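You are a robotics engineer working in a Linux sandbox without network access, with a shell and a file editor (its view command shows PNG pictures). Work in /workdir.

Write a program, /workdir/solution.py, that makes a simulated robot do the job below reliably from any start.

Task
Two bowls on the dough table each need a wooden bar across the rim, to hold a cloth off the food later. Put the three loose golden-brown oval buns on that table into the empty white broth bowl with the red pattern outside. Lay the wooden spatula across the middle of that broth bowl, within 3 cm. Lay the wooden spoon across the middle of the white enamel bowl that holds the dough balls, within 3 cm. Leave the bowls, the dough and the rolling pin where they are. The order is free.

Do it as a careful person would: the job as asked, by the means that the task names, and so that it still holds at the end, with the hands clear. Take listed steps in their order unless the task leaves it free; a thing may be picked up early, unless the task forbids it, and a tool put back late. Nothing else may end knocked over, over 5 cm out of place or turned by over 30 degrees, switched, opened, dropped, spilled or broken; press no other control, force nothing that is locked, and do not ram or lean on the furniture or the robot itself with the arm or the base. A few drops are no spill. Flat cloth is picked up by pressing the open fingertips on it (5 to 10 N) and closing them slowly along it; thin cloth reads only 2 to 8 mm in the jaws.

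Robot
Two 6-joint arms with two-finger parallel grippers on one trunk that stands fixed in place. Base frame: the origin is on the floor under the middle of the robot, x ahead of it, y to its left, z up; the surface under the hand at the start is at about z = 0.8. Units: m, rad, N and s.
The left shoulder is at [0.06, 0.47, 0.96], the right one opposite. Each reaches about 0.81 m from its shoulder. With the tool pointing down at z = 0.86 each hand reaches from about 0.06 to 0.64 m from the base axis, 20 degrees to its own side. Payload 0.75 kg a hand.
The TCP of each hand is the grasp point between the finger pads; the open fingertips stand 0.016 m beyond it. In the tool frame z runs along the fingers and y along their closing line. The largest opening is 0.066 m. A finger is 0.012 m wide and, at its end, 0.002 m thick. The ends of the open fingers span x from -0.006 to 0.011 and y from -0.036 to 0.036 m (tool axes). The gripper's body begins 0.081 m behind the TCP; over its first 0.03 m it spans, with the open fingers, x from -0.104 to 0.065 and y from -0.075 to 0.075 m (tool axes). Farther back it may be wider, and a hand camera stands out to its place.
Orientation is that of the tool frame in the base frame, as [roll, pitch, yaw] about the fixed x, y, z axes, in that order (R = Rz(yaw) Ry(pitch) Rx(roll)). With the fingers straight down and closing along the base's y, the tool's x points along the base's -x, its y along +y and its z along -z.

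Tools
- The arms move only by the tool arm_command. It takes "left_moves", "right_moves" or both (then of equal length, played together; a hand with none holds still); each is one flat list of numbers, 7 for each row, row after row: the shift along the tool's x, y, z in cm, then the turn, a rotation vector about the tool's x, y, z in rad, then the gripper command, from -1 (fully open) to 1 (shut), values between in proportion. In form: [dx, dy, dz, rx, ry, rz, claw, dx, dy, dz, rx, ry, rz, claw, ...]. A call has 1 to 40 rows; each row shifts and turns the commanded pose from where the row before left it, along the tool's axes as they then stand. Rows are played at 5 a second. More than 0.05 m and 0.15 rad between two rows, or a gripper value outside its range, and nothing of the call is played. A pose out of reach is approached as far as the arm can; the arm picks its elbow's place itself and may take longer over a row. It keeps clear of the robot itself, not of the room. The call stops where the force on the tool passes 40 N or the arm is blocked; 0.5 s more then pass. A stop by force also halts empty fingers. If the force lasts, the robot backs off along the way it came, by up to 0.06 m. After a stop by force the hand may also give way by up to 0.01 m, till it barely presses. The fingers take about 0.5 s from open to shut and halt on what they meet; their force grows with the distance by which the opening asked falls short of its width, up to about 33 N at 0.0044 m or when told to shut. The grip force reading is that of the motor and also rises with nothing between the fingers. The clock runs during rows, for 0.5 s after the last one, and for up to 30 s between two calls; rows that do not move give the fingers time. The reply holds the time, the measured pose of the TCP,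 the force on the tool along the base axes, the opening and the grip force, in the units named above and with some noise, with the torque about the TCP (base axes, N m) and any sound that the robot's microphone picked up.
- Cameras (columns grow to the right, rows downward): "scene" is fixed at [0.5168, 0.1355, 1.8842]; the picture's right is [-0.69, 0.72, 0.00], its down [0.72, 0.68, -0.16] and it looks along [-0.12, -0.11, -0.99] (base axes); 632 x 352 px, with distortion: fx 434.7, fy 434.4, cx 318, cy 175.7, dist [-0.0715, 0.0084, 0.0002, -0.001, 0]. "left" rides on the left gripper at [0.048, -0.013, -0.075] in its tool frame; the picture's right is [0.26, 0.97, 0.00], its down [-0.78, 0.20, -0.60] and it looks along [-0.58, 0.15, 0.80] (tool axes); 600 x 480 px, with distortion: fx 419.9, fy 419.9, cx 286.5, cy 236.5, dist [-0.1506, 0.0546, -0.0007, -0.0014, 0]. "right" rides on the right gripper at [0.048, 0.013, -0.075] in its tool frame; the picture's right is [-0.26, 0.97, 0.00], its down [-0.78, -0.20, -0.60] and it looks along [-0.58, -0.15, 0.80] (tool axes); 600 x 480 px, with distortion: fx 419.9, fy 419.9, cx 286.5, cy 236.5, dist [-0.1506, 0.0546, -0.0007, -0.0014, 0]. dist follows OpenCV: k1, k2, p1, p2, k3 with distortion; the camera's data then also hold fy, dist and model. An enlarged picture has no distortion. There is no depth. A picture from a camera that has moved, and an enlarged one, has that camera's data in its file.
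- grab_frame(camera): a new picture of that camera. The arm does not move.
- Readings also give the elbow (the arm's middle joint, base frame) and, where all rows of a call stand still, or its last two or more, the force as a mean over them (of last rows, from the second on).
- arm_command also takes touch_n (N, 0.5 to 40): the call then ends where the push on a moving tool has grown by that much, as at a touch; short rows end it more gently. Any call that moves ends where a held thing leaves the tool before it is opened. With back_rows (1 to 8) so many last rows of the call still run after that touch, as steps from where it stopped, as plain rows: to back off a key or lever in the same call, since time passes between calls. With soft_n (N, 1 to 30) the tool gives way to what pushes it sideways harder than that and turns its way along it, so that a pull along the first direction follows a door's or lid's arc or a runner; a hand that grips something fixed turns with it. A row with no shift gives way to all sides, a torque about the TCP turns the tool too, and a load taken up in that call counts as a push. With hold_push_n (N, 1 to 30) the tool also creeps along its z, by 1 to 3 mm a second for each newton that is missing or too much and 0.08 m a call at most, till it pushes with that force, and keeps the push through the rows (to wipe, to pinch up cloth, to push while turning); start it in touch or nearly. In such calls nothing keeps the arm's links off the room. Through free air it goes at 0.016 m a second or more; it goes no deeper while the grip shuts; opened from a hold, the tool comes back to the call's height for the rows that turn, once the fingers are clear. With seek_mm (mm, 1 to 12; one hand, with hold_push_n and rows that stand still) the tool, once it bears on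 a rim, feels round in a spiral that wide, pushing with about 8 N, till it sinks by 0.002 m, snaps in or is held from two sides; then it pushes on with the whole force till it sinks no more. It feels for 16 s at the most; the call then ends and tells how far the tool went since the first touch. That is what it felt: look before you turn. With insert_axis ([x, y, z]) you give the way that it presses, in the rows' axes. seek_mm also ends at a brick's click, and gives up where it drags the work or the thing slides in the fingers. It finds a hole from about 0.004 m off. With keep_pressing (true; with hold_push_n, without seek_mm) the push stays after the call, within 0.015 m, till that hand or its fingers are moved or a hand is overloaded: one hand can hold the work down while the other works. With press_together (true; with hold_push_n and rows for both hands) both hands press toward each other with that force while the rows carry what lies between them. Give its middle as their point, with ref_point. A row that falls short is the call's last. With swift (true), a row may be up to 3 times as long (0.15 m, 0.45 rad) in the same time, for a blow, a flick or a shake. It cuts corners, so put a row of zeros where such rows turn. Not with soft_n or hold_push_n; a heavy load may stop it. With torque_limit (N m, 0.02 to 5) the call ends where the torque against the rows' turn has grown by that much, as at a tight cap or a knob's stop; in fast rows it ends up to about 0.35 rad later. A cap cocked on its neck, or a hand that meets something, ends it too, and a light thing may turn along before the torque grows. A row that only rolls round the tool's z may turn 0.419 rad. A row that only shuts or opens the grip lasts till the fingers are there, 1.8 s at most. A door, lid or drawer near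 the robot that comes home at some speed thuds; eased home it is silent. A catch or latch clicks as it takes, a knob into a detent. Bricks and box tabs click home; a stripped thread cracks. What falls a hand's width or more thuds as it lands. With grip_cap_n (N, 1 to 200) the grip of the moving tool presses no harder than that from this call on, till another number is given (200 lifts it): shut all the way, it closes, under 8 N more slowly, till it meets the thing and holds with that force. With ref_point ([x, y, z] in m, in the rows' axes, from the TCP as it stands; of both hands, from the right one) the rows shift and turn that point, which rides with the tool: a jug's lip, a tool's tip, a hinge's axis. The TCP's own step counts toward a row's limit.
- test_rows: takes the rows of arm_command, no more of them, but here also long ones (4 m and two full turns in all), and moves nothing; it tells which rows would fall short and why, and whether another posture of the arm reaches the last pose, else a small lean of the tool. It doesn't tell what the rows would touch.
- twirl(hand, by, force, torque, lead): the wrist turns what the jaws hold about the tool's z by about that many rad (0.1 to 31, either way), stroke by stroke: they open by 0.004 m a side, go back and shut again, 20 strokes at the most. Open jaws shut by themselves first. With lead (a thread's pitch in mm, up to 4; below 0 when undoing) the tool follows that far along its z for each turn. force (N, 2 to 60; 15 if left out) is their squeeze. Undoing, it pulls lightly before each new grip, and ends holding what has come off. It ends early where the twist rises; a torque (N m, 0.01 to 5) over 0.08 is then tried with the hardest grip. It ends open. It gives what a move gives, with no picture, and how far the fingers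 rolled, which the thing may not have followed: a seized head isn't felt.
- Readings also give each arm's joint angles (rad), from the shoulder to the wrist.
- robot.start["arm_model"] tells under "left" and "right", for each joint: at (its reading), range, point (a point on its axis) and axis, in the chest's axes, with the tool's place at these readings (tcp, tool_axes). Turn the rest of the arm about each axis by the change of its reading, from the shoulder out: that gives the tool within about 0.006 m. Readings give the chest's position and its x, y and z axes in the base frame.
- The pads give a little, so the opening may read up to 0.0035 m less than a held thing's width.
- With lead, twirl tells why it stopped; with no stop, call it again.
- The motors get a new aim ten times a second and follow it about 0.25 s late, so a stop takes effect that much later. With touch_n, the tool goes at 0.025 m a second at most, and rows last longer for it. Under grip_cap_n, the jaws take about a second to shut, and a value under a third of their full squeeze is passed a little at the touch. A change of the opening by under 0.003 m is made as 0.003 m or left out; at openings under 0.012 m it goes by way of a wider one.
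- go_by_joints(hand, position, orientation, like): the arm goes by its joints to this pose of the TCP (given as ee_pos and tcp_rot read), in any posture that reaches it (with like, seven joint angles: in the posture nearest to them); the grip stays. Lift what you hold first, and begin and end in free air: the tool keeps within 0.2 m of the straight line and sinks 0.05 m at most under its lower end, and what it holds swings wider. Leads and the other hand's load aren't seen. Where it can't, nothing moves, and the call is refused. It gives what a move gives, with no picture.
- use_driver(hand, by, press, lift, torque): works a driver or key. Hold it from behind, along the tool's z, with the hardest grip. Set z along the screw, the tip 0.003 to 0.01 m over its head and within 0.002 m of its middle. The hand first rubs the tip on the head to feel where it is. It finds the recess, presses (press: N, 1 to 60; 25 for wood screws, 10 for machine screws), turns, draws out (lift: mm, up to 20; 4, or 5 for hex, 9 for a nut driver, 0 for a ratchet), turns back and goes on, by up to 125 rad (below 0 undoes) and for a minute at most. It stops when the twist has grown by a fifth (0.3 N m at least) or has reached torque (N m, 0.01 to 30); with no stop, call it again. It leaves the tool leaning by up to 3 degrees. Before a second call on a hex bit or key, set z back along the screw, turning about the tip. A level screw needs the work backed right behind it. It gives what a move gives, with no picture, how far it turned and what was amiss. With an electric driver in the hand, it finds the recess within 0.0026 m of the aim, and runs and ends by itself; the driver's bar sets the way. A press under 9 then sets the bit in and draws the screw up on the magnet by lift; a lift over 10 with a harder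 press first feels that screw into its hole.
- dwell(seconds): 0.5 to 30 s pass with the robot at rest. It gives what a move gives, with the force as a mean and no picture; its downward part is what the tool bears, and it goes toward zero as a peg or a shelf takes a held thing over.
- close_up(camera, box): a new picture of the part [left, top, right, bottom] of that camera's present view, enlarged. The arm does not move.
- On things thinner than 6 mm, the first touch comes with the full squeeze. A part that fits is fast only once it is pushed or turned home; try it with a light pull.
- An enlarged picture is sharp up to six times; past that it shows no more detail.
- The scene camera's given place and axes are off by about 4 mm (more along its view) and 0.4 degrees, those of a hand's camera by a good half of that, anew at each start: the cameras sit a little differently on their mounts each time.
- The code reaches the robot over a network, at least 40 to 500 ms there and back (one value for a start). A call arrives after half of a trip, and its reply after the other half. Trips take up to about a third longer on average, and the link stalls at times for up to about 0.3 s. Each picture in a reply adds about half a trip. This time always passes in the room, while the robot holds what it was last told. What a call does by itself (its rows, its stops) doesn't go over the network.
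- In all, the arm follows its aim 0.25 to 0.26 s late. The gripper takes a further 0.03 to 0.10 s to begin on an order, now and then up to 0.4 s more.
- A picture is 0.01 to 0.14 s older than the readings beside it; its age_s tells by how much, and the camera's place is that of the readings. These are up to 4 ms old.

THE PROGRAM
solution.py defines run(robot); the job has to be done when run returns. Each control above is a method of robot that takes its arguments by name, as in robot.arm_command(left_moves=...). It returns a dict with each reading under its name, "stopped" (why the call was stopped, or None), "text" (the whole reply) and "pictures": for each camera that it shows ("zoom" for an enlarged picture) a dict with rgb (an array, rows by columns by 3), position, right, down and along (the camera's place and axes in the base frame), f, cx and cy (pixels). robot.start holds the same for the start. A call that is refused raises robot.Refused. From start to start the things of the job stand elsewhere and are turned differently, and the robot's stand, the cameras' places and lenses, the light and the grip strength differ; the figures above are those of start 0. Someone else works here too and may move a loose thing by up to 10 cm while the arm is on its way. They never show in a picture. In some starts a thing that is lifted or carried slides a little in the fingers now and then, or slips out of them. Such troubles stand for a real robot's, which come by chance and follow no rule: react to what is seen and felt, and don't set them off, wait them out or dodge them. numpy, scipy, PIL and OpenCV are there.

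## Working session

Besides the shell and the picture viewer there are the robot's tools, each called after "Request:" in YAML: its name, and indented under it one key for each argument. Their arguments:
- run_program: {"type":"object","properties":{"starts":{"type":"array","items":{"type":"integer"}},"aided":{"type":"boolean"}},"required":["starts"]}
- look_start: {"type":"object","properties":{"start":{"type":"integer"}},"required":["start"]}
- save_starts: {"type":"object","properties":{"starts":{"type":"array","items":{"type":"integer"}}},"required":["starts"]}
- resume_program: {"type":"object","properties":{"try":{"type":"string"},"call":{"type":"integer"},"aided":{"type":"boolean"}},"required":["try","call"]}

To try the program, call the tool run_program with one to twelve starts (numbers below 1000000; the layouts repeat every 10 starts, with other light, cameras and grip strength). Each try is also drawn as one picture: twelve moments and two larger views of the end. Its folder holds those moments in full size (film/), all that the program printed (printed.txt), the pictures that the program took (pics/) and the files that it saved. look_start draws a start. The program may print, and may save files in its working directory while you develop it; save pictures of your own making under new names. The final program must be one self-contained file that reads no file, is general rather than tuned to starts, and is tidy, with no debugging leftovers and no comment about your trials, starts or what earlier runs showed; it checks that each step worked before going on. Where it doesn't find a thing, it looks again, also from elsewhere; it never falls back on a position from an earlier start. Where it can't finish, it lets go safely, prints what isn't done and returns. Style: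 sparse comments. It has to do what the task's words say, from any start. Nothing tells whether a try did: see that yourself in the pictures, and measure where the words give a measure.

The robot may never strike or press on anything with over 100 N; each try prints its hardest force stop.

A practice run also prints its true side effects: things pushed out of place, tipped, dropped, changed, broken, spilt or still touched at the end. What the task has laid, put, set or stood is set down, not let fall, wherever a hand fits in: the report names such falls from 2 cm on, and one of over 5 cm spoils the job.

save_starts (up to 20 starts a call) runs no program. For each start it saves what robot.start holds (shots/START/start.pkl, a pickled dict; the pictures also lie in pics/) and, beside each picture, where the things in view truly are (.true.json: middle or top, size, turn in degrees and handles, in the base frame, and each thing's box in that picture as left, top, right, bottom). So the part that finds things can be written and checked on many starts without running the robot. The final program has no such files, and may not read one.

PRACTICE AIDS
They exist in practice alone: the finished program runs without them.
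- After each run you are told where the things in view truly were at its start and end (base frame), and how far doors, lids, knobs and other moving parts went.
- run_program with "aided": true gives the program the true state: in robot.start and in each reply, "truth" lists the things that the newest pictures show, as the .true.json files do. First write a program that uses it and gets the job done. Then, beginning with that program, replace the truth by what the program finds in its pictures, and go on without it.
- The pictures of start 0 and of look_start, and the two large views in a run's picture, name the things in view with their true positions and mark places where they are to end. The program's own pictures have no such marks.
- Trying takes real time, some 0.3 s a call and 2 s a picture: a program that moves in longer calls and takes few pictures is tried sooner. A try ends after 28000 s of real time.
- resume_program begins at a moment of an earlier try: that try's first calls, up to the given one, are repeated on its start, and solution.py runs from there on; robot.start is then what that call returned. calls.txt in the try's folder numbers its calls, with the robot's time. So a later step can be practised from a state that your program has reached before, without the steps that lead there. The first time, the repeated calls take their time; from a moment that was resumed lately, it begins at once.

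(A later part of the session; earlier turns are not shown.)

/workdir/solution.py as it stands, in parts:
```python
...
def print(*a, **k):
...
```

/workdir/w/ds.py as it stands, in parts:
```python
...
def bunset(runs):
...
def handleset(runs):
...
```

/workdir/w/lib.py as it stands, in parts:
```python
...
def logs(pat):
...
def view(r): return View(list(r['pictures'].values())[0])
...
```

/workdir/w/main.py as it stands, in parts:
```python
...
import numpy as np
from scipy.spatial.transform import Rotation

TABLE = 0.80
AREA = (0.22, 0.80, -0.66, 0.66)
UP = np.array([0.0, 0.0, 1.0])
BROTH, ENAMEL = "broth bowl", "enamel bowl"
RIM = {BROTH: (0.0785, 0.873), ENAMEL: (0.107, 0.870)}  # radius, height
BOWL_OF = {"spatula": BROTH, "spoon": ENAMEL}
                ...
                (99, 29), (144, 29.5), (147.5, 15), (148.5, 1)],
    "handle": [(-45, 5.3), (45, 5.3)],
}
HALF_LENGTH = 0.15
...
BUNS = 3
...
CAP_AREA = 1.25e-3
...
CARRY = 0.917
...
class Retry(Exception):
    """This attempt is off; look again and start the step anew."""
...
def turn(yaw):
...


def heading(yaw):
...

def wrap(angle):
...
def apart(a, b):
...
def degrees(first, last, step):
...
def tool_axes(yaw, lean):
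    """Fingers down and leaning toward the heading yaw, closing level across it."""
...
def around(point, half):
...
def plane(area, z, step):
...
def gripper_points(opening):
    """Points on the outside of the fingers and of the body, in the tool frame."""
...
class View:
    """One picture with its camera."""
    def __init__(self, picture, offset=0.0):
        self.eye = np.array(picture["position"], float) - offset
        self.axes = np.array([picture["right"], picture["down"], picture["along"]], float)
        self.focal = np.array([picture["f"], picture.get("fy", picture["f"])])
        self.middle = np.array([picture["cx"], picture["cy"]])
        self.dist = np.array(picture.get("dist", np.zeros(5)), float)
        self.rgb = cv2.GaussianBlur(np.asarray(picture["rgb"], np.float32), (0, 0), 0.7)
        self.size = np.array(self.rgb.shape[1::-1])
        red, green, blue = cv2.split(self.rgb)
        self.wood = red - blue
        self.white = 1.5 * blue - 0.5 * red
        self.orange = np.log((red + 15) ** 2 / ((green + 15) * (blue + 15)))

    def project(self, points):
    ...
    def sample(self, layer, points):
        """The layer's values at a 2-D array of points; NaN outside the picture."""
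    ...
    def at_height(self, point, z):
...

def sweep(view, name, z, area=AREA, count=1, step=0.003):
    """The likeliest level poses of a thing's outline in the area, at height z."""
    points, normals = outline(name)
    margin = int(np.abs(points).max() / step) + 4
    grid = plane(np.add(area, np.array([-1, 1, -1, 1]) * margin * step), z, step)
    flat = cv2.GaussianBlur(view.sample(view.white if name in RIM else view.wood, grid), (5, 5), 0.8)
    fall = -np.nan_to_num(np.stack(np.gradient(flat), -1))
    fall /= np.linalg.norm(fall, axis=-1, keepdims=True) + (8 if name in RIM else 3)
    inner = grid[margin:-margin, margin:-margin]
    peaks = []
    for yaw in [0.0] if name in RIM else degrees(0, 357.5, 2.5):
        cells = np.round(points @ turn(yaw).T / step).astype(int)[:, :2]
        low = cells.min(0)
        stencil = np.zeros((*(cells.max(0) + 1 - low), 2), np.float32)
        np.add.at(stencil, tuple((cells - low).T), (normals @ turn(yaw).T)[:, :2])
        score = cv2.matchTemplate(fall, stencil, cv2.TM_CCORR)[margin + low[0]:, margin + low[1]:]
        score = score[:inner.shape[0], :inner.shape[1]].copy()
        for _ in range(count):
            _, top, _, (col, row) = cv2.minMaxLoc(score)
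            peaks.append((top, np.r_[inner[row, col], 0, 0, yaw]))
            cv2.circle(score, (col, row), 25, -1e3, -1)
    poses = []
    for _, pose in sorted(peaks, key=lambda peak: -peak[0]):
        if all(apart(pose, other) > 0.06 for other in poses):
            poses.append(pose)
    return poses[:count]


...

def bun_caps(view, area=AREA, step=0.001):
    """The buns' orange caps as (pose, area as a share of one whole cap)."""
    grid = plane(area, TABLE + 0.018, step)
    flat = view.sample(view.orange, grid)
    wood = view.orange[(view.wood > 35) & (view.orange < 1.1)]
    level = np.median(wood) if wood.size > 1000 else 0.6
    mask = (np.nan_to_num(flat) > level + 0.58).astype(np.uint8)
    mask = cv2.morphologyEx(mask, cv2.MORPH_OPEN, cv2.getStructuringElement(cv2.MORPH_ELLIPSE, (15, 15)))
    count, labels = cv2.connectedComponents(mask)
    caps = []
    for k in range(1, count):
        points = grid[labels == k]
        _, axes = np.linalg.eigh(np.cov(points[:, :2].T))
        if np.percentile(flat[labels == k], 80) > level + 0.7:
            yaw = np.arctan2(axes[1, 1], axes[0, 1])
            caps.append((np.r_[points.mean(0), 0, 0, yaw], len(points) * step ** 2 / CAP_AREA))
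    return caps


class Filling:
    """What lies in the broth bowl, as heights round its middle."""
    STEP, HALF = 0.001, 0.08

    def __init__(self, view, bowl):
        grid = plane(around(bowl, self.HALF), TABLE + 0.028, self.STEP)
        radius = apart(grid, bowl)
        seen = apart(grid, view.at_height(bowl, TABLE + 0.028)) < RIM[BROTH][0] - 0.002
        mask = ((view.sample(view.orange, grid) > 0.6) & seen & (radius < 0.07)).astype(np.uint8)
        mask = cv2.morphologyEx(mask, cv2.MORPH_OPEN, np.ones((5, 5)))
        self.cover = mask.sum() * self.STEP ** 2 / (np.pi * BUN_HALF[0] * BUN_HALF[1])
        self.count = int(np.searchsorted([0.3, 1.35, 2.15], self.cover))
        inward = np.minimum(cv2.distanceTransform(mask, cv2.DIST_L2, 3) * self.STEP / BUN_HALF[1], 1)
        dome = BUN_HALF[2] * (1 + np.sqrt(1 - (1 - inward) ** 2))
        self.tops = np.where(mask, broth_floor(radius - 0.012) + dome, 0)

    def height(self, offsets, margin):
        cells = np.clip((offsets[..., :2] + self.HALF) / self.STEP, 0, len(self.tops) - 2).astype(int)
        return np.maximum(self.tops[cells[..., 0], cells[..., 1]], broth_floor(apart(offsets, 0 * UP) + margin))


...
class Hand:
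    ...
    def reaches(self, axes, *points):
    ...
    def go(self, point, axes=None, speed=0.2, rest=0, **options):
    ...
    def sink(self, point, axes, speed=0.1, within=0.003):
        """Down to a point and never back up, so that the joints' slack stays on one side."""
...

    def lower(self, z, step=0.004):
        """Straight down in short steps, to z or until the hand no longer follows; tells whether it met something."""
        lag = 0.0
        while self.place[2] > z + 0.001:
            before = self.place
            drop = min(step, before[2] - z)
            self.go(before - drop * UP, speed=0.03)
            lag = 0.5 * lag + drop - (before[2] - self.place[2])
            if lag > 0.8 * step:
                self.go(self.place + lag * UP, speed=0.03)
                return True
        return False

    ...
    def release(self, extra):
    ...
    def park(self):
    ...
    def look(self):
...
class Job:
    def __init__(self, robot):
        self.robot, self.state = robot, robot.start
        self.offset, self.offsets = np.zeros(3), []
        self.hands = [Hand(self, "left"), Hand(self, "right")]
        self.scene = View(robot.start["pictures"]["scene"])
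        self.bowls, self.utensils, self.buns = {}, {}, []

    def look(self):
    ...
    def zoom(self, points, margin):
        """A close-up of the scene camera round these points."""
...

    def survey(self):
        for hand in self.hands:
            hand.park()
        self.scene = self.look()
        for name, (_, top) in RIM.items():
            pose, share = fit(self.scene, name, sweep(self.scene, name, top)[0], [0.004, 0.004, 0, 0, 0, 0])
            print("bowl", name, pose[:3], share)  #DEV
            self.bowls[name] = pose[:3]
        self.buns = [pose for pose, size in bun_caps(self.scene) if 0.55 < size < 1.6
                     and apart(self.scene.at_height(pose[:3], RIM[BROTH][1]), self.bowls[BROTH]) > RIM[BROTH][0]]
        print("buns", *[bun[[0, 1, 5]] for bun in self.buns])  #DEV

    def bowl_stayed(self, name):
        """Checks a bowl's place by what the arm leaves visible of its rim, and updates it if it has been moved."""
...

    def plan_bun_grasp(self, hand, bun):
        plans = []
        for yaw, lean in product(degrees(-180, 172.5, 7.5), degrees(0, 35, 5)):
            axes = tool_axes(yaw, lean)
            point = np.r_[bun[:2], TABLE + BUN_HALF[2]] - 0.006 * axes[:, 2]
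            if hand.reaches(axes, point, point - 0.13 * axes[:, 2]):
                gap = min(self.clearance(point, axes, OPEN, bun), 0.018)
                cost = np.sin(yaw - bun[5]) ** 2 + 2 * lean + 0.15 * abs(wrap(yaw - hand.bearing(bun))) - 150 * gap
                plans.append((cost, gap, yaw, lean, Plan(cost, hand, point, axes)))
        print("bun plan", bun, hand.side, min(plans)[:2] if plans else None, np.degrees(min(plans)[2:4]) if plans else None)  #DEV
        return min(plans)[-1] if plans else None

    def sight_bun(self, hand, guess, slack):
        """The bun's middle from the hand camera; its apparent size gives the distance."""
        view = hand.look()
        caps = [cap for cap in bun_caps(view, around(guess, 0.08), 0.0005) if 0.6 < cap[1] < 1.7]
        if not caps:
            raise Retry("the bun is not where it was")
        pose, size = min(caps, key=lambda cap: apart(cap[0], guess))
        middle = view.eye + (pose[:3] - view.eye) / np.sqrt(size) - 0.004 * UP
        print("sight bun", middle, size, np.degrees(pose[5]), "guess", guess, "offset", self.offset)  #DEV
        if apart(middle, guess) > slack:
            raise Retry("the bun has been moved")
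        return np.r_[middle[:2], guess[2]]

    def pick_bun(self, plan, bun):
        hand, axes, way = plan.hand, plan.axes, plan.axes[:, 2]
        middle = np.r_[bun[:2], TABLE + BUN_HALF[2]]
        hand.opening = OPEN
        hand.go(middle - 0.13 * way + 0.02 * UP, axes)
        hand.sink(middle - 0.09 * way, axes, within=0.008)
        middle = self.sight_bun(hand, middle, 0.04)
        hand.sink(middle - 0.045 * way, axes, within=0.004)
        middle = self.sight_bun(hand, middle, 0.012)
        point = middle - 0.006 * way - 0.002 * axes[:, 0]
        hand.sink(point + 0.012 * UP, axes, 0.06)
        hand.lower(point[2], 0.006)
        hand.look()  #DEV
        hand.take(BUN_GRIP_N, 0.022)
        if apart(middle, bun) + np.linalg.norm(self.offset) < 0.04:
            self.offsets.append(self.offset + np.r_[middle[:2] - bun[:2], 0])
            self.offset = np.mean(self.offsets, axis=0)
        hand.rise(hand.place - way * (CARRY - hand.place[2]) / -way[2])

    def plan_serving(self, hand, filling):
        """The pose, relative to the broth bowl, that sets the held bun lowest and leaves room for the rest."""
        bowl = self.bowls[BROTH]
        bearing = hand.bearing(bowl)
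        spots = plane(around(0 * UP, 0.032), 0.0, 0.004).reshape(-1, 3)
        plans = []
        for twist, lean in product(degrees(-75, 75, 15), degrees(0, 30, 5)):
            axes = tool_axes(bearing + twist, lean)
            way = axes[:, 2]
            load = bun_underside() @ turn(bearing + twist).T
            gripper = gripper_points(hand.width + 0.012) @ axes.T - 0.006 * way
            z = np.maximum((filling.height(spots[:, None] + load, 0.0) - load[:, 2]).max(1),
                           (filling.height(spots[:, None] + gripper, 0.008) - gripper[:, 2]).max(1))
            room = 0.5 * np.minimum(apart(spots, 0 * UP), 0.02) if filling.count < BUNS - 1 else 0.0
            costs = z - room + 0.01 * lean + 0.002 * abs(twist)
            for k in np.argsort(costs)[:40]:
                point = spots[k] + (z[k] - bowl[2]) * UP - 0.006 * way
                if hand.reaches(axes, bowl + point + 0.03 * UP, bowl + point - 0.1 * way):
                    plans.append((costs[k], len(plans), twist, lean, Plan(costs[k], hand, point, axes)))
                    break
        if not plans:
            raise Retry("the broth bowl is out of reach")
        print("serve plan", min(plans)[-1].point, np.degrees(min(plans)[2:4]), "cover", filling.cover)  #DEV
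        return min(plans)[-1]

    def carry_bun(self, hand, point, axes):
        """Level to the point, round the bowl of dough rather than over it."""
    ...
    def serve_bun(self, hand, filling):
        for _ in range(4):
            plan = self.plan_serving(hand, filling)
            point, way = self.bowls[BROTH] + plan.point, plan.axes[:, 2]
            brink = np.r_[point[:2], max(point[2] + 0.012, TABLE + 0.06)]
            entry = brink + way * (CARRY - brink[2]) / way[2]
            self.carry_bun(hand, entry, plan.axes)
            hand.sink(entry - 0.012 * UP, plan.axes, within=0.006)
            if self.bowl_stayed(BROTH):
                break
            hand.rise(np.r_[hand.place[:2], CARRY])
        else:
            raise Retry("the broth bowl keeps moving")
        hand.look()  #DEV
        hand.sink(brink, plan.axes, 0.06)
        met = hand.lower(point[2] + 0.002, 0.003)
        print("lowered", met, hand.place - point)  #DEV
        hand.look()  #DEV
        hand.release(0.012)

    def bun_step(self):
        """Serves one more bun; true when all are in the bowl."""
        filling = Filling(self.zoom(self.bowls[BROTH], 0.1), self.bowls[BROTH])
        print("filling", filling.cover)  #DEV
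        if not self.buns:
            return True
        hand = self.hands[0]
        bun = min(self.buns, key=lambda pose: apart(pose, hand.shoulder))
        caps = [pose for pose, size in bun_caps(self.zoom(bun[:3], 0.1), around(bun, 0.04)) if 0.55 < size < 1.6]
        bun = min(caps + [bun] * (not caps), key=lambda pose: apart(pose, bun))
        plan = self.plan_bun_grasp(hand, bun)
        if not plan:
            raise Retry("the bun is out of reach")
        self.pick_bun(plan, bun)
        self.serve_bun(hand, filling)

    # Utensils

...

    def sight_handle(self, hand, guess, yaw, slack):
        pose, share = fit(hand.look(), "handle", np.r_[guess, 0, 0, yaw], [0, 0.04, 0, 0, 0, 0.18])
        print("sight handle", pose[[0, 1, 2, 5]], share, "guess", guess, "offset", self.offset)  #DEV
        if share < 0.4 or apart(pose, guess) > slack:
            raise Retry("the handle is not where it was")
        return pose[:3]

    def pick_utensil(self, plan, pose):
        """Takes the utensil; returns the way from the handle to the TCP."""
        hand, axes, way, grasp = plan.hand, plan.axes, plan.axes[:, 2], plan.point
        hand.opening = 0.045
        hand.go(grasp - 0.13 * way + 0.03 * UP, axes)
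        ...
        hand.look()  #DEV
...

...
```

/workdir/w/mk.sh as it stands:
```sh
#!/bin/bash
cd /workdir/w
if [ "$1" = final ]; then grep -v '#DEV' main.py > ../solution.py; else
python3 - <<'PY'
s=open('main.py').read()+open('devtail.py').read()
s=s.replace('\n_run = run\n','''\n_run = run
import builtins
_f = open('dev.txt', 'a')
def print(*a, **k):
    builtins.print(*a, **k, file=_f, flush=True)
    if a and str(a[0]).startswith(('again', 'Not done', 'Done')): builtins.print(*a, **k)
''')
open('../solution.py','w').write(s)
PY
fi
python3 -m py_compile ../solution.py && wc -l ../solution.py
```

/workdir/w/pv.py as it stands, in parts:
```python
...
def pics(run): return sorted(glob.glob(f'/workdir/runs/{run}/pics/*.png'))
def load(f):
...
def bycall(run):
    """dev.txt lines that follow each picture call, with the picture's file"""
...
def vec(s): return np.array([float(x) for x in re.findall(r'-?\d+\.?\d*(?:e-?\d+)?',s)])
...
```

View /workdir/w/a.png

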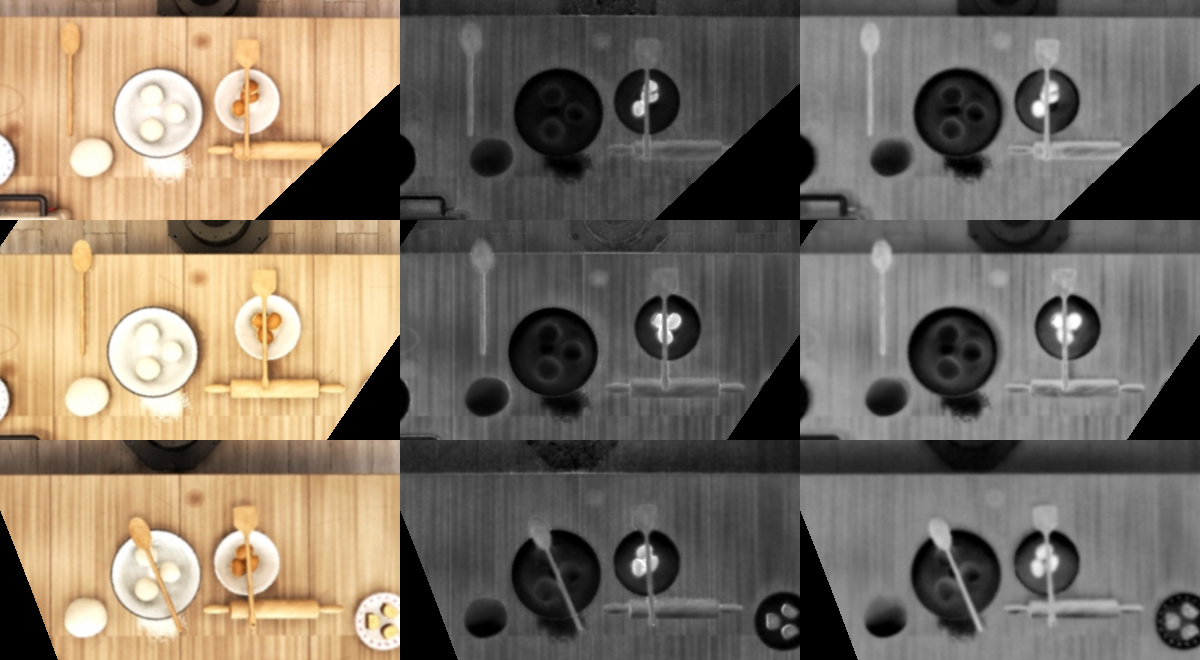

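```bash
cd /workdir/w; cat > ed.py <<'E'
import sys
def sub(a,b,path='/workdir/w/main.py'):
    s=open(path).read()
    assert s.count(a)==1,(s.count(a),a[:80])
    open(path,'w').write(s.replace(a,b))
def block(start,end,new,path='/workdir/w/main.py'):
    s=open(path).read()
    assert s.count(start)==1,(s.count(start),start)
    i=s.index(start); j=s.index(end,i+len(start))
    open(path,'w').write(s[:i]+new+s[j:])
E
python3 - <<'E'
from ed import *
sub('''    "handle": [(-45, 5.3), (45, 5.3)],\n''','')
sub('''        self.orange = np.log((red + 15) ** 2 / ((green + 15) * (blue + 15)))
''','''        self.yellow = np.log((green + 15) / (blue + 15))
        self.orange = self.yellow + 2 * np.log((red + 15) / (green + 15)) + green / 300
''')
sub('''    fall /= np.linalg.norm(fall, axis=-1, keepdims=True) + (8 if name in RIM else 3)
''','''    fall /= np.linalg.norm(fall, axis=-1, keepdims=True) + (8 if name in RIM else 3)
    unsigned = 0.0 if name in RIM else 0.8
    fall = with_double_angle(fall, unsigned)
''')
sub('''        stencil = np.zeros((*(cells.max(0) + 1 - low), 2), np.float32)
        np.add.at(stencil, tuple((cells - low).T), (normals @ turn(yaw).T)[:, :2])
''','''        stencil = np.zeros((*(cells.max(0) + 1 - low), 4), np.float32)
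        np.add.at(stencil, tuple((cells - low).T), with_double_angle(normals @ turn(yaw).T, unsigned))
''')
sub('''def sweep(view''','''def with_double_angle(vectors, weight):
    """Level vectors, and the same with their angles doubled, which match an edge of either sign."""
    x, y = vectors[..., 0], vectors[..., 1]
    return np.stack([x, y, weight * (x * x - y * y), weight * 2 * x * y], -1).astype(np.float32)


def sweep(view''')
block('def bun_caps(','class Filling','''def handle_near(view, guess, yaw, step=0.0005):
    """A handle's two edges near a point: the point moved onto its axis, its width and how clear they are."""
    across = np.arange(-0.06, 0.06, step)
    best = (guess, 0.0, 0.0)
    for skew in degrees(-12, 12, 1):
        side = heading(yaw + skew + np.pi / 2)
        strip = guess + np.linspace(-0.035, 0.035, 29)[:, None, None] * heading(yaw + skew) + across[:, None] * side
        shade = view.sample(view.yellow, strip)
        rise = np.nan_to_num(np.tanh((shade[:, 4:] - shade[:, :-4]) / 0.25)).mean(0)
        for cells in range(14, 36):
            pair = np.sqrt(np.maximum(rise[:-cells], 0) * np.maximum(-rise[cells:], 0))
            if pair.max() > best[2]:
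                best = (guess + (across[pair.argmax() + 2] + cells * step / 2) * side, cells * step, pair.max())
    return best


def bun_caps(view, area=AREA, step=0.001):
    """The buns' orange caps as (pose, area as a share of one whole cap, or NaN if the picture cuts it off)."""
    grid = plane(area, TABLE + 0.018, step)
    wood = view.orange[(view.wood > 35) & (view.yellow < 0.5)]
    flat = view.sample(view.orange, grid) - (np.median(wood) if wood.size > 1000 else 1.17)
    mask = (np.nan_to_num(flat) > 0.42).astype(np.uint8)
    mask = cv2.morphologyEx(mask, cv2.MORPH_OPEN, cv2.getStructuringElement(cv2.MORPH_ELLIPSE, (15, 15)))
    border = cv2.dilate(np.isnan(flat).astype(np.uint8), np.ones((5, 5)))
    count, labels = cv2.connectedComponents(mask)
    caps = []
    for blob in (labels == k for k in range(1, count)):
        points = grid[blob]
        size = len(points) * step ** 2 / CAP_AREA
        if np.percentile(flat[blob], 80) < 0.55 or not 0.35 < size < 3.6:
            continue
        parts = int(size / 1.15 + 0.5) if size > 1.7 else 1
        _, part_of = kmeans2(points[:, :2], parts, minit="++", seed=0)
        for part in (points[part_of == k] for k in range(parts)):
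            _, axes = np.linalg.eigh(np.cov(part[:, :2].T))
            pose = np.r_[part.mean(0), 0, 0, np.arctan2(axes[1, 1], axes[0, 1])]
            caps.append((pose, np.nan if border[blob].any() else size / parts))
    return caps


''')
sub('''from scipy.spatial.transform''','''from scipy.cluster.vq import kmeans2
from scipy.spatial.transform''')
sub("view.sample(view.orange, grid) > 0.6)","view.sample(view.yellow, grid) > 0.3)")
block('    def sight_handle(','    def pick_utensil','''    def sight_handle(self, hand, guess, yaw, slack):
        middle, width, clear = handle_near(hand.look(), guess, yaw)
        print("sight handle", middle, width, clear, "guess", guess, "offset", self.offset)  #DEV
        if clear < 0.28 or apart(middle, guess) > slack:
            raise Retry("the handle is not where it was")
        return middle

''')
sub('''        self.buns = [pose for pose, size in bun_caps(self.scene) if 0.55 < size < 1.6
                     and apart(''','''        self.buns = [pose for pose, _ in bun_caps(self.scene)
                     if apart(''')
sub('''caps = [cap for cap in bun_caps(view, around(guess, 0.08), 0.0005) if 0.6 < cap[1] < 1.7]''','''caps = bun_caps(view, around(guess, 0.08), 0.0005)''')
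sub('''/ np.sqrt(size) - 0.004 * UP''','''/ np.sqrt(np.nan_to_num(size, nan=1.0)) - 0.004 * UP''')
sub('''        hand.go(middle - 0.13 * way + 0.02 * UP, axes)
        hand.sink(middle - 0.09 * way, axes, within=0.008)''','''        hand.go(middle - 0.13 * way + 0.02 * axes[:, 0] + 0.02 * UP, axes)
        hand.sink(middle - 0.085 * way + 0.02 * axes[:, 0], axes, within=0.008)''')
sub('''        hand.sink(middle - 0.045 * way, axes, within=0.004)
        middle = self.sight_bun''','''        hand.sink(middle - 0.045 * way + 0.005 * axes[:, 0], axes, within=0.004)
        middle = self.sight_bun''')
sub('''[pose for pose, size in bun_caps(self.zoom(bun[:3], 0.1), around(bun, 0.04)) if 0.55 < size < 1.6]''','''[pose for pose, _ in bun_caps(self.zoom(bun[:3], 0.1), around(bun, 0.06))]''')
sub("if lag > 0.8 * step:","if lag > give:")
sub("def lower(self, z, step=0.004):","def lower(self, z, step=0.004, give=0.003):")
sub("filling.height(spots[:, None] + gripper, 0.008)","filling.height(spots[:, None] + gripper, 0.005)")
sub("gripper_points(hand.width + 0.012)","gripper_points(hand.width + 0.01)")
sub("hand.release(0.012)","hand.release(0.01)")
sub("if hand.reaches(axes, bowl + point + 0.03 * UP, bowl + point - 0.1 * way):","if hand.reaches(axes, bowl + spots[k] + 0.03 * UP - 0.006 * way):")
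block('''            point, way = self.bowls[BROTH] + plan.point''','''            if self.bowl_stayed(BROTH)''','''            point = self.bowls[BROTH] + plan.point
            self.carry_bun(hand, np.r_[point[:2], CARRY], plan.axes)
            hand.sink(np.r_[point[:2], RIM[BROTH][1] + 0.028], plan.axes, within=0.004)
''')
block('''        hand.sink(brink, plan.axes, 0.06)''','''        print("lowered", met''','''        if hand.lower(RIM[BROTH][1] + 0.004, 0.008, 0.005):
            raise Retry("something is in the way over the broth bowl")
        hand.lower(point[2] + 0.02, 0.004, 0.002) or hand.lower(point[2] - 0.003, 0.003, 0.0017)
        met = None  #DEV
''')
E
cat > t11.py <<'E'
from ds import *
import pickle,warnings,time; warnings.simplefilter('ignore')
runs=['005_start0','005_start1','005_start2','007_start1','007_start2','007_start9']
R=[]
for tag,f,g in bunset(runs):
    v=M.View(load(f)); C=M.bun_caps(v,M.around(g,0.08),0.0005); c=min(C,key=lambda c:M.apart(c[0],g)); R.append(c[1])
print('hand sizes',np.round(R,2))
out=[]
for s in range(20):
    st=pickle.load(open(f'../shots/{s}/start.pkl','rb')); v=M.View(st['pictures']['scene'])
    T=json.load(open(glob.glob(f'../shots/{s}/pics/*scene.true.json')[0])); T=T if isinstance(T,list) else T.get('things',T)
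    B=[t for t in T if t['name']=='baursak']
    for pose,size in M.bun_caps(v):
        t=min(B,key=lambda t:M.apart(t['centre'],pose))
        if M.apart(t['centre'],pose)>0.03: print('false',s,pose[:2],size)
        else: out.append((size,np.degrees(M.wrap(2*(pose[5]-np.radians(t['yaw'])))/2)))
out=np.array(out); print(len(out),np.sort(out[:,0])[[0,1,2,3,5,10,25,-2,-1]],np.sort(np.abs(out[:,1]))[::-1][:10])
R=[]
for t,f,g in handleset(runs):
    m,w,c=M.handle_near(M.View(load(f)),np.r_[g[:2],0.806],np.pi); R.append((round((m-g)[1]*1000),round(w*1000,1),round(c,2)))
print(R)
for k,L in logs('../runs/004_*'):
    v=M.View(list(L['scene']['pictures'].values())[0]); T={t['name']:t for t in L['scene']['truth']}; o=''
    for n in('spatula','spoon'):
        P=M.sweep(v,n,0.806,count=4)
        r=[i for i,q in enumerate(P) if M.apart(q,T['wooden '+n]['centre'])<0.03 and abs(M.wrap(q[5]-np.pi))<0.1]; o+=str(r[0]) if r else '-'
    print(k,o,end=' ')
for run in runs:
    f=[f for f in pics(run) if 'scene' in f][-1]; v=M.View(load(f))
    for n,b in M.BOWL_OF.items():
        c=M.sweep(v,b,M.RIM[b][1])[0]; q=M.sweep(v,n,0.878,M.around(c,0.07))[0]; print(run[2:],n,(q-c)[[0,1,5]],end='; ')
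    print()
for run in runs[3:]:
    for f,n,L in bycall(run):
        if any(l.startswith('filling') for l in L):
            v=M.View(load(f)); c=M.sweep(v,M.BROTH,0.873)[0]; print(round(M.Filling(v,c[:3]).cover,2),end=' ')
E
python3 t11.py | sed 's/\(\.[0-9][0-9][0-9]\)[0-9]*/\1/g; s/  */ /g'
```

```text
hand sizes [1.04 1.01 1.03 1.01 1.03 1.02 1. 0.98 1. 0.97 0.99 0.97 nan 1.07 nan 1.07 nan 1.08 nan 1.08 nan 1.07 nan 1.08 nan 1.07 1. 0.97 1.01 0.97 0.99 0.98 0.92 0.98 1.01 0.99 nan 1.07 1.06
 1.07 nan 0.87 1.03 1.08 1.07 1.06 1.04 1.04 1.14 1.21]
false 7 [ 0.268 -0.652] 0.461
false 8 [ 0.231 -0.591] 0.930
false 8 [ 0.232 -0.637] 0.930
false 11 [ 0.234 -0.641] 0.897
false 17 [ 0.254 -0.638] 0.632
false 17 [ 0.304 -0.636] 1.183
60 [0.541 0.563 0.910 0.94 0.963 0.986 1.041 1.128 1.131] [73.171 19.085 17.950 17.397 16.753 15.234 14.753 14.381 12.457 11.495]
[(-5, 10.5, 0.63), (1, 10.5, 0.69), (2, 10.5, 0.6), (1, 10.5, 0.64), (9, 10.5, 0.62), (7, 10.5, 0.66), (9, 10.5, 0.59), (1, 10.5, 0.63), (15, 11.0, 0.67), (0, 11.0, 0.7), (20, 11.0, 0.62), (-1, 10.5, 0.71), (20, 11.0, 0.62), (-2, 10.5, 0.7), (-1, 10.5, 0.64), (2, 10.5, 0.67), (8, 11.0, 0.62), (8, 11.0, 0.6), (9, 11.0, 0.67), (9, 10.5, 0.6), (8, 11.0, 0.6), (8, 11.0, 0.6), (-6, 10.5, 0.58), (0, 11.0, 0.7), (-1, 10.5, 0.63), (-1, 10.5, 0.7), (3, 11.0, 0.6), (0, 10.5, 0.72), (8, 10.5, 0.67), (0, 11.0, 0.69)]
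1 00 2 00 3 00 4 00 5 00 10 00 13 00 14 10 15 21 16 00 17 00 19 00 5_start0 spatula [-0.004 -0.001 3.141]; 5_start0 spoon [-0.019 0.053 0.959]; 
5_start1 spatula [-0.001 -0.007 3.141]; 5_start1 spoon [0.005 0.002 3.272]; 
5_start2 spatula [ 0.002 -0.019 3.141]; 5_start2 spoon [-0.001 -0.001 3.141]; 
7_start1 spatula [ 0.002 -0.01 3.141]; 7_start1 spoon [ 0.068 -0.031 4.494]; 
7_start2 spatula [ 0.005 -0.001 3.098]; 7_start2 spoon [0.005 0.008 3.316]; 
7_start9 spatula [0.008 0.005 3.185]; 7_start9 spoon [-0.001 0.002 3.534]; 
0.0 1.16 2.24 2.24 2.24 3.11 0.0 1.11 1.11 1.93 2.86 0.0 1.14 2.19 3.01 
```

```bash
cd /workdir/w; python3 - <<'E'
from ed import *
sub('''AREA = (0.22, 0.80, -0.66, 0.66)''','''AREA = (0.26, 0.80, -0.58, 0.58)''')
block('''            _, axes = np.linalg.eigh(np.cov(part[:, :2].T))''','''    return caps''','''            _, axes = np.linalg.eigh(np.cov(part[:, :2].T))
            ray = part.mean(0) - view.eye
            stretch = np.hypot(1, 0.6 * np.hypot(*ray[:2]) / ray[2])  # of the dome's far half, seen at a slant
            middle = part.mean(0) - 0.0085 * (stretch - 1) * heading(np.arctan2(ray[1], ray[0]))
            pose = np.r_[middle, 0, 0, np.arctan2(axes[1, 1], axes[0, 1])]
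            caps.append((pose, np.nan if border[blob].any() else size / parts * 2 / (1 + stretch)))
''')
sub("[0.3, 1.35, 2.15]","[0.45, 1.5, 2.5]")
sub('''        self.buns = [pose for pose, _ in bun_caps(self.scene)
                     if apart(self.scene.at_height(pose[:3], RIM[BROTH][1]), self.bowls[BROTH]) > RIM[BROTH][0]]
''','''        self.buns = self.loose_buns(self.scene)
''')
sub('''    def survey(self):''','''    def other_views(self):
        """More looks at the table: close-ups, then the hand cameras from above."""
        for y in (-0.33, 0.0, 0.33):
            yield self.zoom(np.array([0.48, y, TABLE]), 0.25)
        for hand, share in product(self.hands, (0.25, 0.85)):
            hand.go(np.array([0.24, share * hand.shoulder[1], 1.06]), tool_axes(0, 0))
            view = hand.look()
            hand.park()
            yield view

    def survey(self):''')
sub('''    def plan_bun_grasp(''','''    def loose_buns(self, view, area=AREA):
        radius, top = RIM[BROTH]
        return [pose for pose, _ in bun_caps(view, area) if apart(pose, self.bowls[BROTH]) > 0.06
                and apart(view.at_height(pose[:3], top), self.bowls[BROTH]) > radius]

    def plan_bun_grasp(''')
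block('''        if not self.buns:
            return True''','''        plan = self.plan_bun_grasp(hand, bun)''','''        if filling.count == BUNS or (self.served >= BUNS and not self.buns):
            return True
        hand = self.hands[0]
        self.buns = self.buns or next(filter(None, map(self.loose_buns, self.other_views())), [])
        if not self.buns:
            raise Retry("a bun is not in sight")
        bun = min(self.buns, key=lambda pose: apart(pose, hand.shoulder))
        closer = self.loose_buns(self.zoom(bun[:3], 0.1), around(bun, 0.06))
        bun = min(closer, key=lambda pose: apart(pose, bun), default=bun)
''')
sub('''        self.serve_bun(hand, filling)
''','''        self.serve_bun(hand, filling)
        self.served += 1
''')
sub('''        self.bowls, self.utensils, self.buns = {}, {}, []
''','''        self.bowls, self.utensils, self.buns, self.served = {}, {}, [], 0
''')
E
./mk.sh; cat > sm.py <<'E'
"""one-line-per-event summary of an aided or unaided run"""
import sys,re,glob
from pv import *
for d in sorted(glob.glob('/workdir/runs/'+sys.argv[1]+'*'),key=lambda d:int(d.split('start')[-1])):
    L=open(d+'/dev.txt').read().split('\n'); print('==',d.split('/')[-1])
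    last=None; o=[]
    for i,l in enumerate(L):
        m=re.match(r'\s+#(\d+) t=(\S+) (.) n=\d+ d=\d+ \[([^\]]*)\] F \[([^\]]*)\] w (\S+) (\S+)(.*)',l)
        if m:
            last=m
            if 'grip_cap' in l: o.append(f"\n take#{m[1]} z{vec(m[4])[2]:.3f} w{float(m[6])*1000:.0f} f{m[7]}")
            if 'stopped' in l or 'reach' in l or 'sound' in l: o.append(f" !!#{m[1]} {vec(m[4]).round(3)} {m[8][-110:]}")
        if l.startswith('again'): o.append('\n '+l[:90]+f' #{last[1]}')
        if l.startswith('lowered'): o.append(f" low {l.split()[1][0]} z{vec(last[4])[2]:.3f} {vec(l.split('[')[1])[2]*1000:+.0f} w{float(last[6])*1000:.0f}")
        if l.startswith('filling'): o.append(f" cover {vec(l)[0]:.2f}")
    print(''.join(o).lstrip('\n'))
E
```

```text
778 ../solution.py
```

Request:
run_program:
  starts: [20,21,23,24,25,26,27,28]
  aided: true

```text
start 20: the program ran to its end; ended at 244 s after 206 calls; force stops 0; side effects: none; picture: runs/008_start20/film.png
truly, at the start (base frame, m): baursak middle [0.321, 0.209, 0.814], turned -10.0 degrees; broth bowl middle [0.5, 0.16, 0.836], turned 90.0 degrees; baursak middle [0.366, 0.0, 0.814], turned -35.0 degrees; baursak middle [0.373, 0.066, 0.814], turned 1.0 degrees; wooden spoon middle [0.444, -0.303, 0.808], turned 180.0 degrees; enamel bowl middle [0.53, -0.06, 0.835], turned 90.0 degrees; wooden spatula middle [0.412, 0.32, 0.806], turned -180.0 degrees; chilled dough ball middle [0.487, -0.085, 0.821], turned 90.0 degrees; chilled dough ball middle [0.53, -0.025, 0.82], turned 90.0 degrees; chilled dough ball middle [0.573, -0.085, 0.822], turned 90.0 degrees; rolling pin middle [0.625, 0.24, 0.824], turned -90.0 degrees
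truly, at the end (base frame, m): baursak middle [0.514, 0.15, 0.822], turned -16.0 degrees; broth bowl middle [0.5, 0.16, 0.836], turned 90.0 degrees; baursak middle [0.476, 0.141, 0.835], turned 47.0 degrees; baursak middle [0.484, 0.179, 0.824], turned 69.0 degrees; wooden spoon middle [0.534, -0.044, 0.878], turned -169.0 degrees; enamel bowl middle [0.53, -0.06, 0.835], turned 90.0 degrees; wooden spatula middle [0.504, 0.16, 0.877], turned 180.0 degrees
truly, parts that move: rusk mill crank turns from 0 (shut) to 360 (open) degrees: 0 at the start, 0 to 0 on the way, 0 at the end; wafer iron switch turns from -12 (shut) to 12 (open) degrees: -12 at the start, -12 to -12 on the way, -12 at the end; dough roller crank turns from 0 (shut) to 360 (open) degrees: -0 at the start, -0 to -0 on the way, -0 at the end
Done.

start 21: the program ran to its end; ended at 374 s after 242 calls; force stops 0; side effects: none; picture: runs/008_start21/film.png
truly, at the start (base frame, m): baursak middle [0.349, 0.148, 0.814], turned 155.0 degrees; broth bowl middle [0.519, 0.222, 0.836], turned 170.0 degrees; baursak middle [0.422, -0.046, 0.814], turned -31.0 degrees; baursak middle [0.381, 0.065, 0.814], turned -121.0 degrees; wooden spoon middle [0.442, -0.259, 0.808], turned -180.0 degrees; enamel bowl middle [0.58, -0.06, 0.835], turned 90.0 degrees; wooden spatula middle [0.438, 0.415, 0.806], turned -180.0 degrees; chilled dough ball middle [0.537, -0.085, 0.821], turned 90.0 degrees; chilled dough ball middle [0.58, -0.025, 0.82], turned 90.0 degrees; rolling pin middle [0.675, 0.24, 0.824], turned -90.0 degrees; chilled dough ball middle [0.623, -0.085, 0.822], turned 90.0 degrees
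truly, at the end (base frame, m): baursak middle [0.54, 0.22, 0.823], turned 173.0 degrees; broth bowl middle [0.519, 0.222, 0.836], turned 170.0 degrees; baursak middle [0.499, 0.208, 0.826], turned 42.0 degrees; baursak middle [0.507, 0.247, 0.826], turned -44.0 degrees; wooden spoon middle [0.59, -0.056, 0.878], turned -162.0 degrees; enamel bowl middle [0.58, -0.06, 0.835], turned 90.0 degrees; wooden spatula middle [0.531, 0.22, 0.877], turned 175.0 degrees
truly, parts that move: wafer iron switch turns from -12 (shut) to 12 (open) degrees: -12 at the start, -12 to -12 on the way, -12 at the end; dough roller crank turns from 0 (shut) to 360 (open) degrees: -0 at the start, -0 to -0 on the way, -0 at the end
again: the handle is not where it was
again: the handle is not where it was
again: the handle is not where it was
again: the handle is not where it was
again: the handle is not where it was
Not done: spatula

start 23: the program ran to its end; ended at 322 s after 236 calls; force stops 0; side effects: none; picture: runs/008_start23/film.png
truly, at the start (base frame, m): baursak middle [0.389, 0.261, 0.814], turned 155.0 degrees; broth bowl middle [0.54, 0.21, 0.836], turned 7.0 degrees; baursak middle [0.355, 0.03, 0.814], turned 6.0 degrees; baursak middle [0.403, 0.139, 0.814], turned 35.0 degrees; wooden spoon middle [0.45, -0.283, 0.808], turned 180.0 degrees; enamel bowl middle [0.58, -0.01, 0.835], turned 90.0 degrees; wooden spatula middle [0.486, 0.455, 0.806], turned -180.0 degrees; chilled dough ball middle [0.537, -0.035, 0.821], turned 90.0 degrees; chilled dough ball middle [0.58, 0.025, 0.82], turned 90.0 degrees; chilled dough ball middle [0.623, -0.035, 0.822], turned 90.0 degrees
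truly, at the end (base frame, m): baursak middle [0.532, 0.191, 0.822], turned 153.0 degrees; broth bowl middle [0.534, 0.212, 0.836], turned 8.0 degrees; baursak middle [0.552, 0.229, 0.825], turned 52.0 degrees; baursak middle [0.516, 0.232, 0.828], turned -75.0 degrees; wooden spoon middle [0.45, -0.283, 0.808], turned 180.0 degrees; enamel bowl middle [0.58, -0.01, 0.835], turned 90.0 degrees; wooden spatula middle [0.539, 0.211, 0.877], turned 174.0 degrees
truly, parts that move: rusk mill crank turns from 0 (shut) to 360 (open) degrees: 0 at the start, 0 to 0 on the way, 0 at the end
again: it slipped out of the fingers
again: the handle is not where it was
again: the handle is not where it was
again: the handle is not where it was
again: the handle is not where it was
again: the handle is not where it was
again: the handle is not where it was
Not done: spoon

start 24: the program ran to its end; ended at 300 s after 204 calls; force stops 0; side effects: none; picture: runs/008_start24/film.png
truly, at the start (base frame, m): baursak middle [0.405, 0.182, 0.814], turned -14.0 degrees; broth bowl middle [0.55, 0.11, 0.836], turned 90.0 degrees; baursak middle [0.34, 0.049, 0.814], turned 90.0 degrees; baursak middle [0.357, 0.115, 0.814], turned -172.0 degrees; wooden spoon middle [0.587, -0.39, 0.808], turned -180.0 degrees; enamel bowl middle [0.58, -0.11, 0.835], turned 90.0 degrees; wooden spatula middle [0.47, 0.311, 0.806], turned -180.0 degrees; chilled dough ball middle [0.537, -0.135, 0.821], turned 90.0 degrees; chilled dough ball middle [0.58, -0.075, 0.82], turned 90.0 degrees; chilled dough ball middle [0.623, -0.135, 0.822], turned 90.0 degrees; rolling pin middle [0.675, 0.19, 0.824], turned -90.0 degrees
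truly, at the end (base frame, m): baursak middle [0.553, 0.095, 0.824], turned -54.0 degrees; broth bowl middle [0.538, 0.114, 0.836], turned 88.0 degrees; baursak middle [0.545, 0.138, 0.829], turned 158.0 degrees; baursak middle [0.518, 0.115, 0.825], turned 103.0 degrees; wooden spoon middle [0.584, -0.11, 0.878], turned -175.0 degrees; enamel bowl middle [0.58, -0.11, 0.835], turned 90.0 degrees; wooden spatula middle [0.548, 0.109, 0.877], turned 177.0 degrees
truly, parts that move: rusk mill crank turns from 0 (shut) to 360 (open) degrees: 0 at the start, 0 to 0 on the way, 0 at the end; wafer iron switch turns from -12 (shut) to 12 (open) degrees: -12 at the start, -12 to -12 on the way, -12 at the end; wafer iron lid turns from 0 (shut) to 100 (open) degrees: -0 at the start, -0 to -0 on the way, -0 at the end; dough roller crank turns from 0 (shut) to 360 (open) degrees: -0 at the start, -0 to -0 on the way, -0 at the end
Done.

start 25: the program ran to its end; ended at 229 s after 206 calls; force stops 0; side effects: none; picture: runs/008_start25/film.png
truly, at the start (base frame, m): baursak middle [0.328, 0.182, 0.814], turned -44.0 degrees; broth bowl middle [0.499, 0.172, 0.836], turned -175.0 degrees; baursak middle [0.325, -0.095, 0.814], turned -96.0 degrees; baursak middle [0.351, 0.102, 0.814], turned -27.0 degrees; wooden spoon middle [0.438, -0.248, 0.808], turned 180.0 degrees; enamel bowl middle [0.53, -0.06, 0.835], turned 90.0 degrees; wooden spatula middle [0.44, 0.332, 0.806], turned -180.0 degrees; chilled dough ball middle [0.487, -0.085, 0.821], turned 90.0 degrees; chilled dough ball middle [0.53, -0.025, 0.82], turned 90.0 degrees; chilled dough ball middle [0.573, -0.085, 0.822], turned 90.0 degrees; rolling pin middle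 [0.625, 0.24, 0.824], turned -90.0 degrees
truly, at the end (base frame, m): baursak middle [0.516, 0.163, 0.823], turned -34.0 degrees; broth bowl middle [0.499, 0.172, 0.836], turned -175.0 degrees; baursak middle [0.475, 0.151, 0.831], turned 33.0 degrees; baursak middle [0.478, 0.188, 0.825], turned -18.0 degrees; wooden spoon middle [0.535, -0.042, 0.878], turned -170.0 degrees; enamel bowl middle [0.53, -0.06, 0.835], turned 90.0 degrees; wooden spatula middle [0.504, 0.174, 0.877], turned 179.0 degrees
truly, parts that move: rusk mill crank turns from 0 (shut) to 360 (open) degrees: 0 at the start, 0 to 0 on the way, 0 at the end; wafer iron switch turns from -12 (shut) to 12 (open) degrees: -12 at the start, -12 to -12 on the way, -12 at the end; dough roller crank turns from 0 (shut) to 360 (open) degrees: -0 at the start, -0 to -0 on the way, -0 at the end
Done.

start 26: the program ran to its end; ended at 286 s after 217 calls; force stops 0; side effects: none; picture: runs/008_start26/film.png
truly, at the start (base frame, m): baursak middle [0.323, 0.166, 0.814], turned -169.0 degrees; broth bowl middle [0.5, 0.11, 0.836], turned 90.0 degrees; baursak middle [0.311, -0.054, 0.814], turned 3.0 degrees; baursak middle [0.347, 0.04, 0.814], turned -88.0 degrees; wooden spoon middle [0.412, -0.298, 0.808], turned -180.0 degrees; enamel bowl middle [0.53, -0.11, 0.835], turned 90.0 degrees; wooden spatula middle [0.42, 0.316, 0.806], turned -180.0 degrees; chilled dough ball middle [0.487, -0.135, 0.821], turned 90.0 degrees; chilled dough ball middle [0.53, -0.075, 0.82], turned 90.0 degrees; rolling pin middle [0.625, 0.19, 0.824], turned -90.0 degrees; chilled dough ball middle [0.573, -0.135, 0.822], turned 90.0 degrees
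truly, at the end (base frame, m): baursak middle [0.511, 0.094, 0.822], turned 152.0 degrees; broth bowl middle [0.5, 0.11, 0.836], turned 90.0 degrees; baursak middle [0.471, 0.098, 0.832], turned 56.0 degrees; baursak middle [0.489, 0.134, 0.825], turned -31.0 degrees; wooden spoon middle [0.535, -0.112, 0.878], turned -173.0 degrees; enamel bowl middle [0.53, -0.11, 0.835], turned 90.0 degrees; wooden spatula middle [0.51, 0.105, 0.877], turned 179.0 degrees
truly, parts that move: rusk mill crank turns from 0 (shut) to 360 (open) degrees: 0 at the start, 0 to 0 on the way, 0 at the end; wafer iron switch turns from -12 (shut) to 12 (open) degrees: -12 at the start, -12 to -12 on the way, -12 at the end; dough roller crank turns from 0 (shut) to 360 (open) degrees: -0 at the start, -0 to -0 on the way, -0 at the end
Done.

start 27: the program ran to its end; ended at 231 s after 199 calls; force stops 0; side effects: none; picture: runs/008_start27/film.png
truly, at the start (base frame, m): baursak middle [0.369, 0.216, 0.814], turned -79.0 degrees; broth bowl middle [0.542, 0.209, 0.836], turned 180.0 degrees; baursak middle [0.417, -0.049, 0.814], turned -139.0 degrees; baursak middle [0.392, 0.141, 0.814], turned 166.0 degrees; wooden spoon middle [0.445, -0.211, 0.808], turned -180.0 degrees; enamel bowl middle [0.58, -0.01, 0.835], turned 90.0 degrees; wooden spatula middle [0.435, 0.413, 0.806], turned -180.0 degrees; chilled dough ball middle [0.537, -0.035, 0.821], turned 90.0 degrees; chilled dough ball middle [0.58, 0.025, 0.82], turned 90.0 degrees; chilled dough ball middle [0.623, -0.035, 0.822], turned 90.0 degrees
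truly, at the end (base frame, m): baursak middle [0.552, 0.198, 0.822], turned -42.0 degrees; broth bowl middle [0.539, 0.21, 0.836], turned 179.0 degrees; baursak middle [0.545, 0.235, 0.833], turned -121.0 degrees; baursak middle [0.513, 0.22, 0.826], turned -178.0 degrees; wooden spoon middle [0.581, 0.002, 0.878], turned -143.0 degrees; enamel bowl middle [0.58, -0.01, 0.835], turned 90.0 degrees; wooden spatula middle [0.435, 0.413, 0.806], turned -180.0 degrees
truly, parts that move: rusk mill crank turns from 0 (shut) to 360 (open) degrees: 0 at the start, 0 to 0 on the way, 0 at the end; wafer iron switch turns from -12 (shut) to 12 (open) degrees: -12 at the start, -12 to -12 on the way, -12 at the end; dough roller crank turns from 0 (shut) to 360 (open) degrees: -0 at the start, -0 to -0 on the way, -0 at the end
again: it slipped out of the fingers
again: the spatula is out of reach
again: the spatula is not in sight
again: the spatula is out of reach
again: the spatula is out of reach
again: the spatula is out of reach
again: the spatula is out of reach
again: the spoon is out of reach
again: the spoon is out of reach
Not done: spatula

start 28: the program ran to its end; ended at 262 s after 198 calls; force stops 0; side effects: none; picture: runs/008_start28/film.png
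truly, at the start (base frame, m): baursak middle [0.35, 0.146, 0.814], turned 5.0 degrees; broth bowl middle [0.55, 0.21, 0.836], turned 90.0 degrees; baursak middle [0.43, -0.014, 0.814], turned -85.0 degrees; baursak middle [0.427, 0.255, 0.814], turned 84.0 degrees; wooden spoon middle [0.48, -0.307, 0.808], turned 180.0 degrees; enamel bowl middle [0.58, -0.01, 0.835], turned 90.0 degrees; wooden spatula middle [0.444, 0.331, 0.806], turned -180.0 degrees; chilled dough ball middle [0.537, -0.035, 0.821], turned 90.0 degrees; chilled dough ball middle [0.58, 0.025, 0.82], turned 90.0 degrees; chilled dough ball middle [0.623, -0.035, 0.822], turned 90.0 degrees
truly, at the end (base frame, m): baursak middle [0.523, 0.223, 0.825], turned 16.0 degrees; broth bowl middle [0.547, 0.212, 0.836], turned 94.0 degrees; baursak middle [0.537, 0.19, 0.824], turned -178.0 degrees; baursak middle [0.568, 0.218, 0.822], turned 98.0 degrees; wooden spoon middle [0.582, -0.006, 0.878], turned -156.0 degrees; enamel bowl middle [0.58, -0.01, 0.835], turned 90.0 degrees; wooden spatula middle [0.553, 0.214, 0.877], turned -179.0 degrees
truly, parts that move: rusk mill crank turns from 0 (shut) to 360 (open) degrees: 0 at the start, 0 to 0 on the way, 0 at the end; wafer iron switch turns from -12 (shut) to 12 (open) degrees: -12 at the start, -12 to -12 on the way, -12 at the end; dough roller crank turns from 0 (shut) to 360 (open) degrees: -0 at the start, -0 to -0 on the way, -0 at the end
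Done.
```

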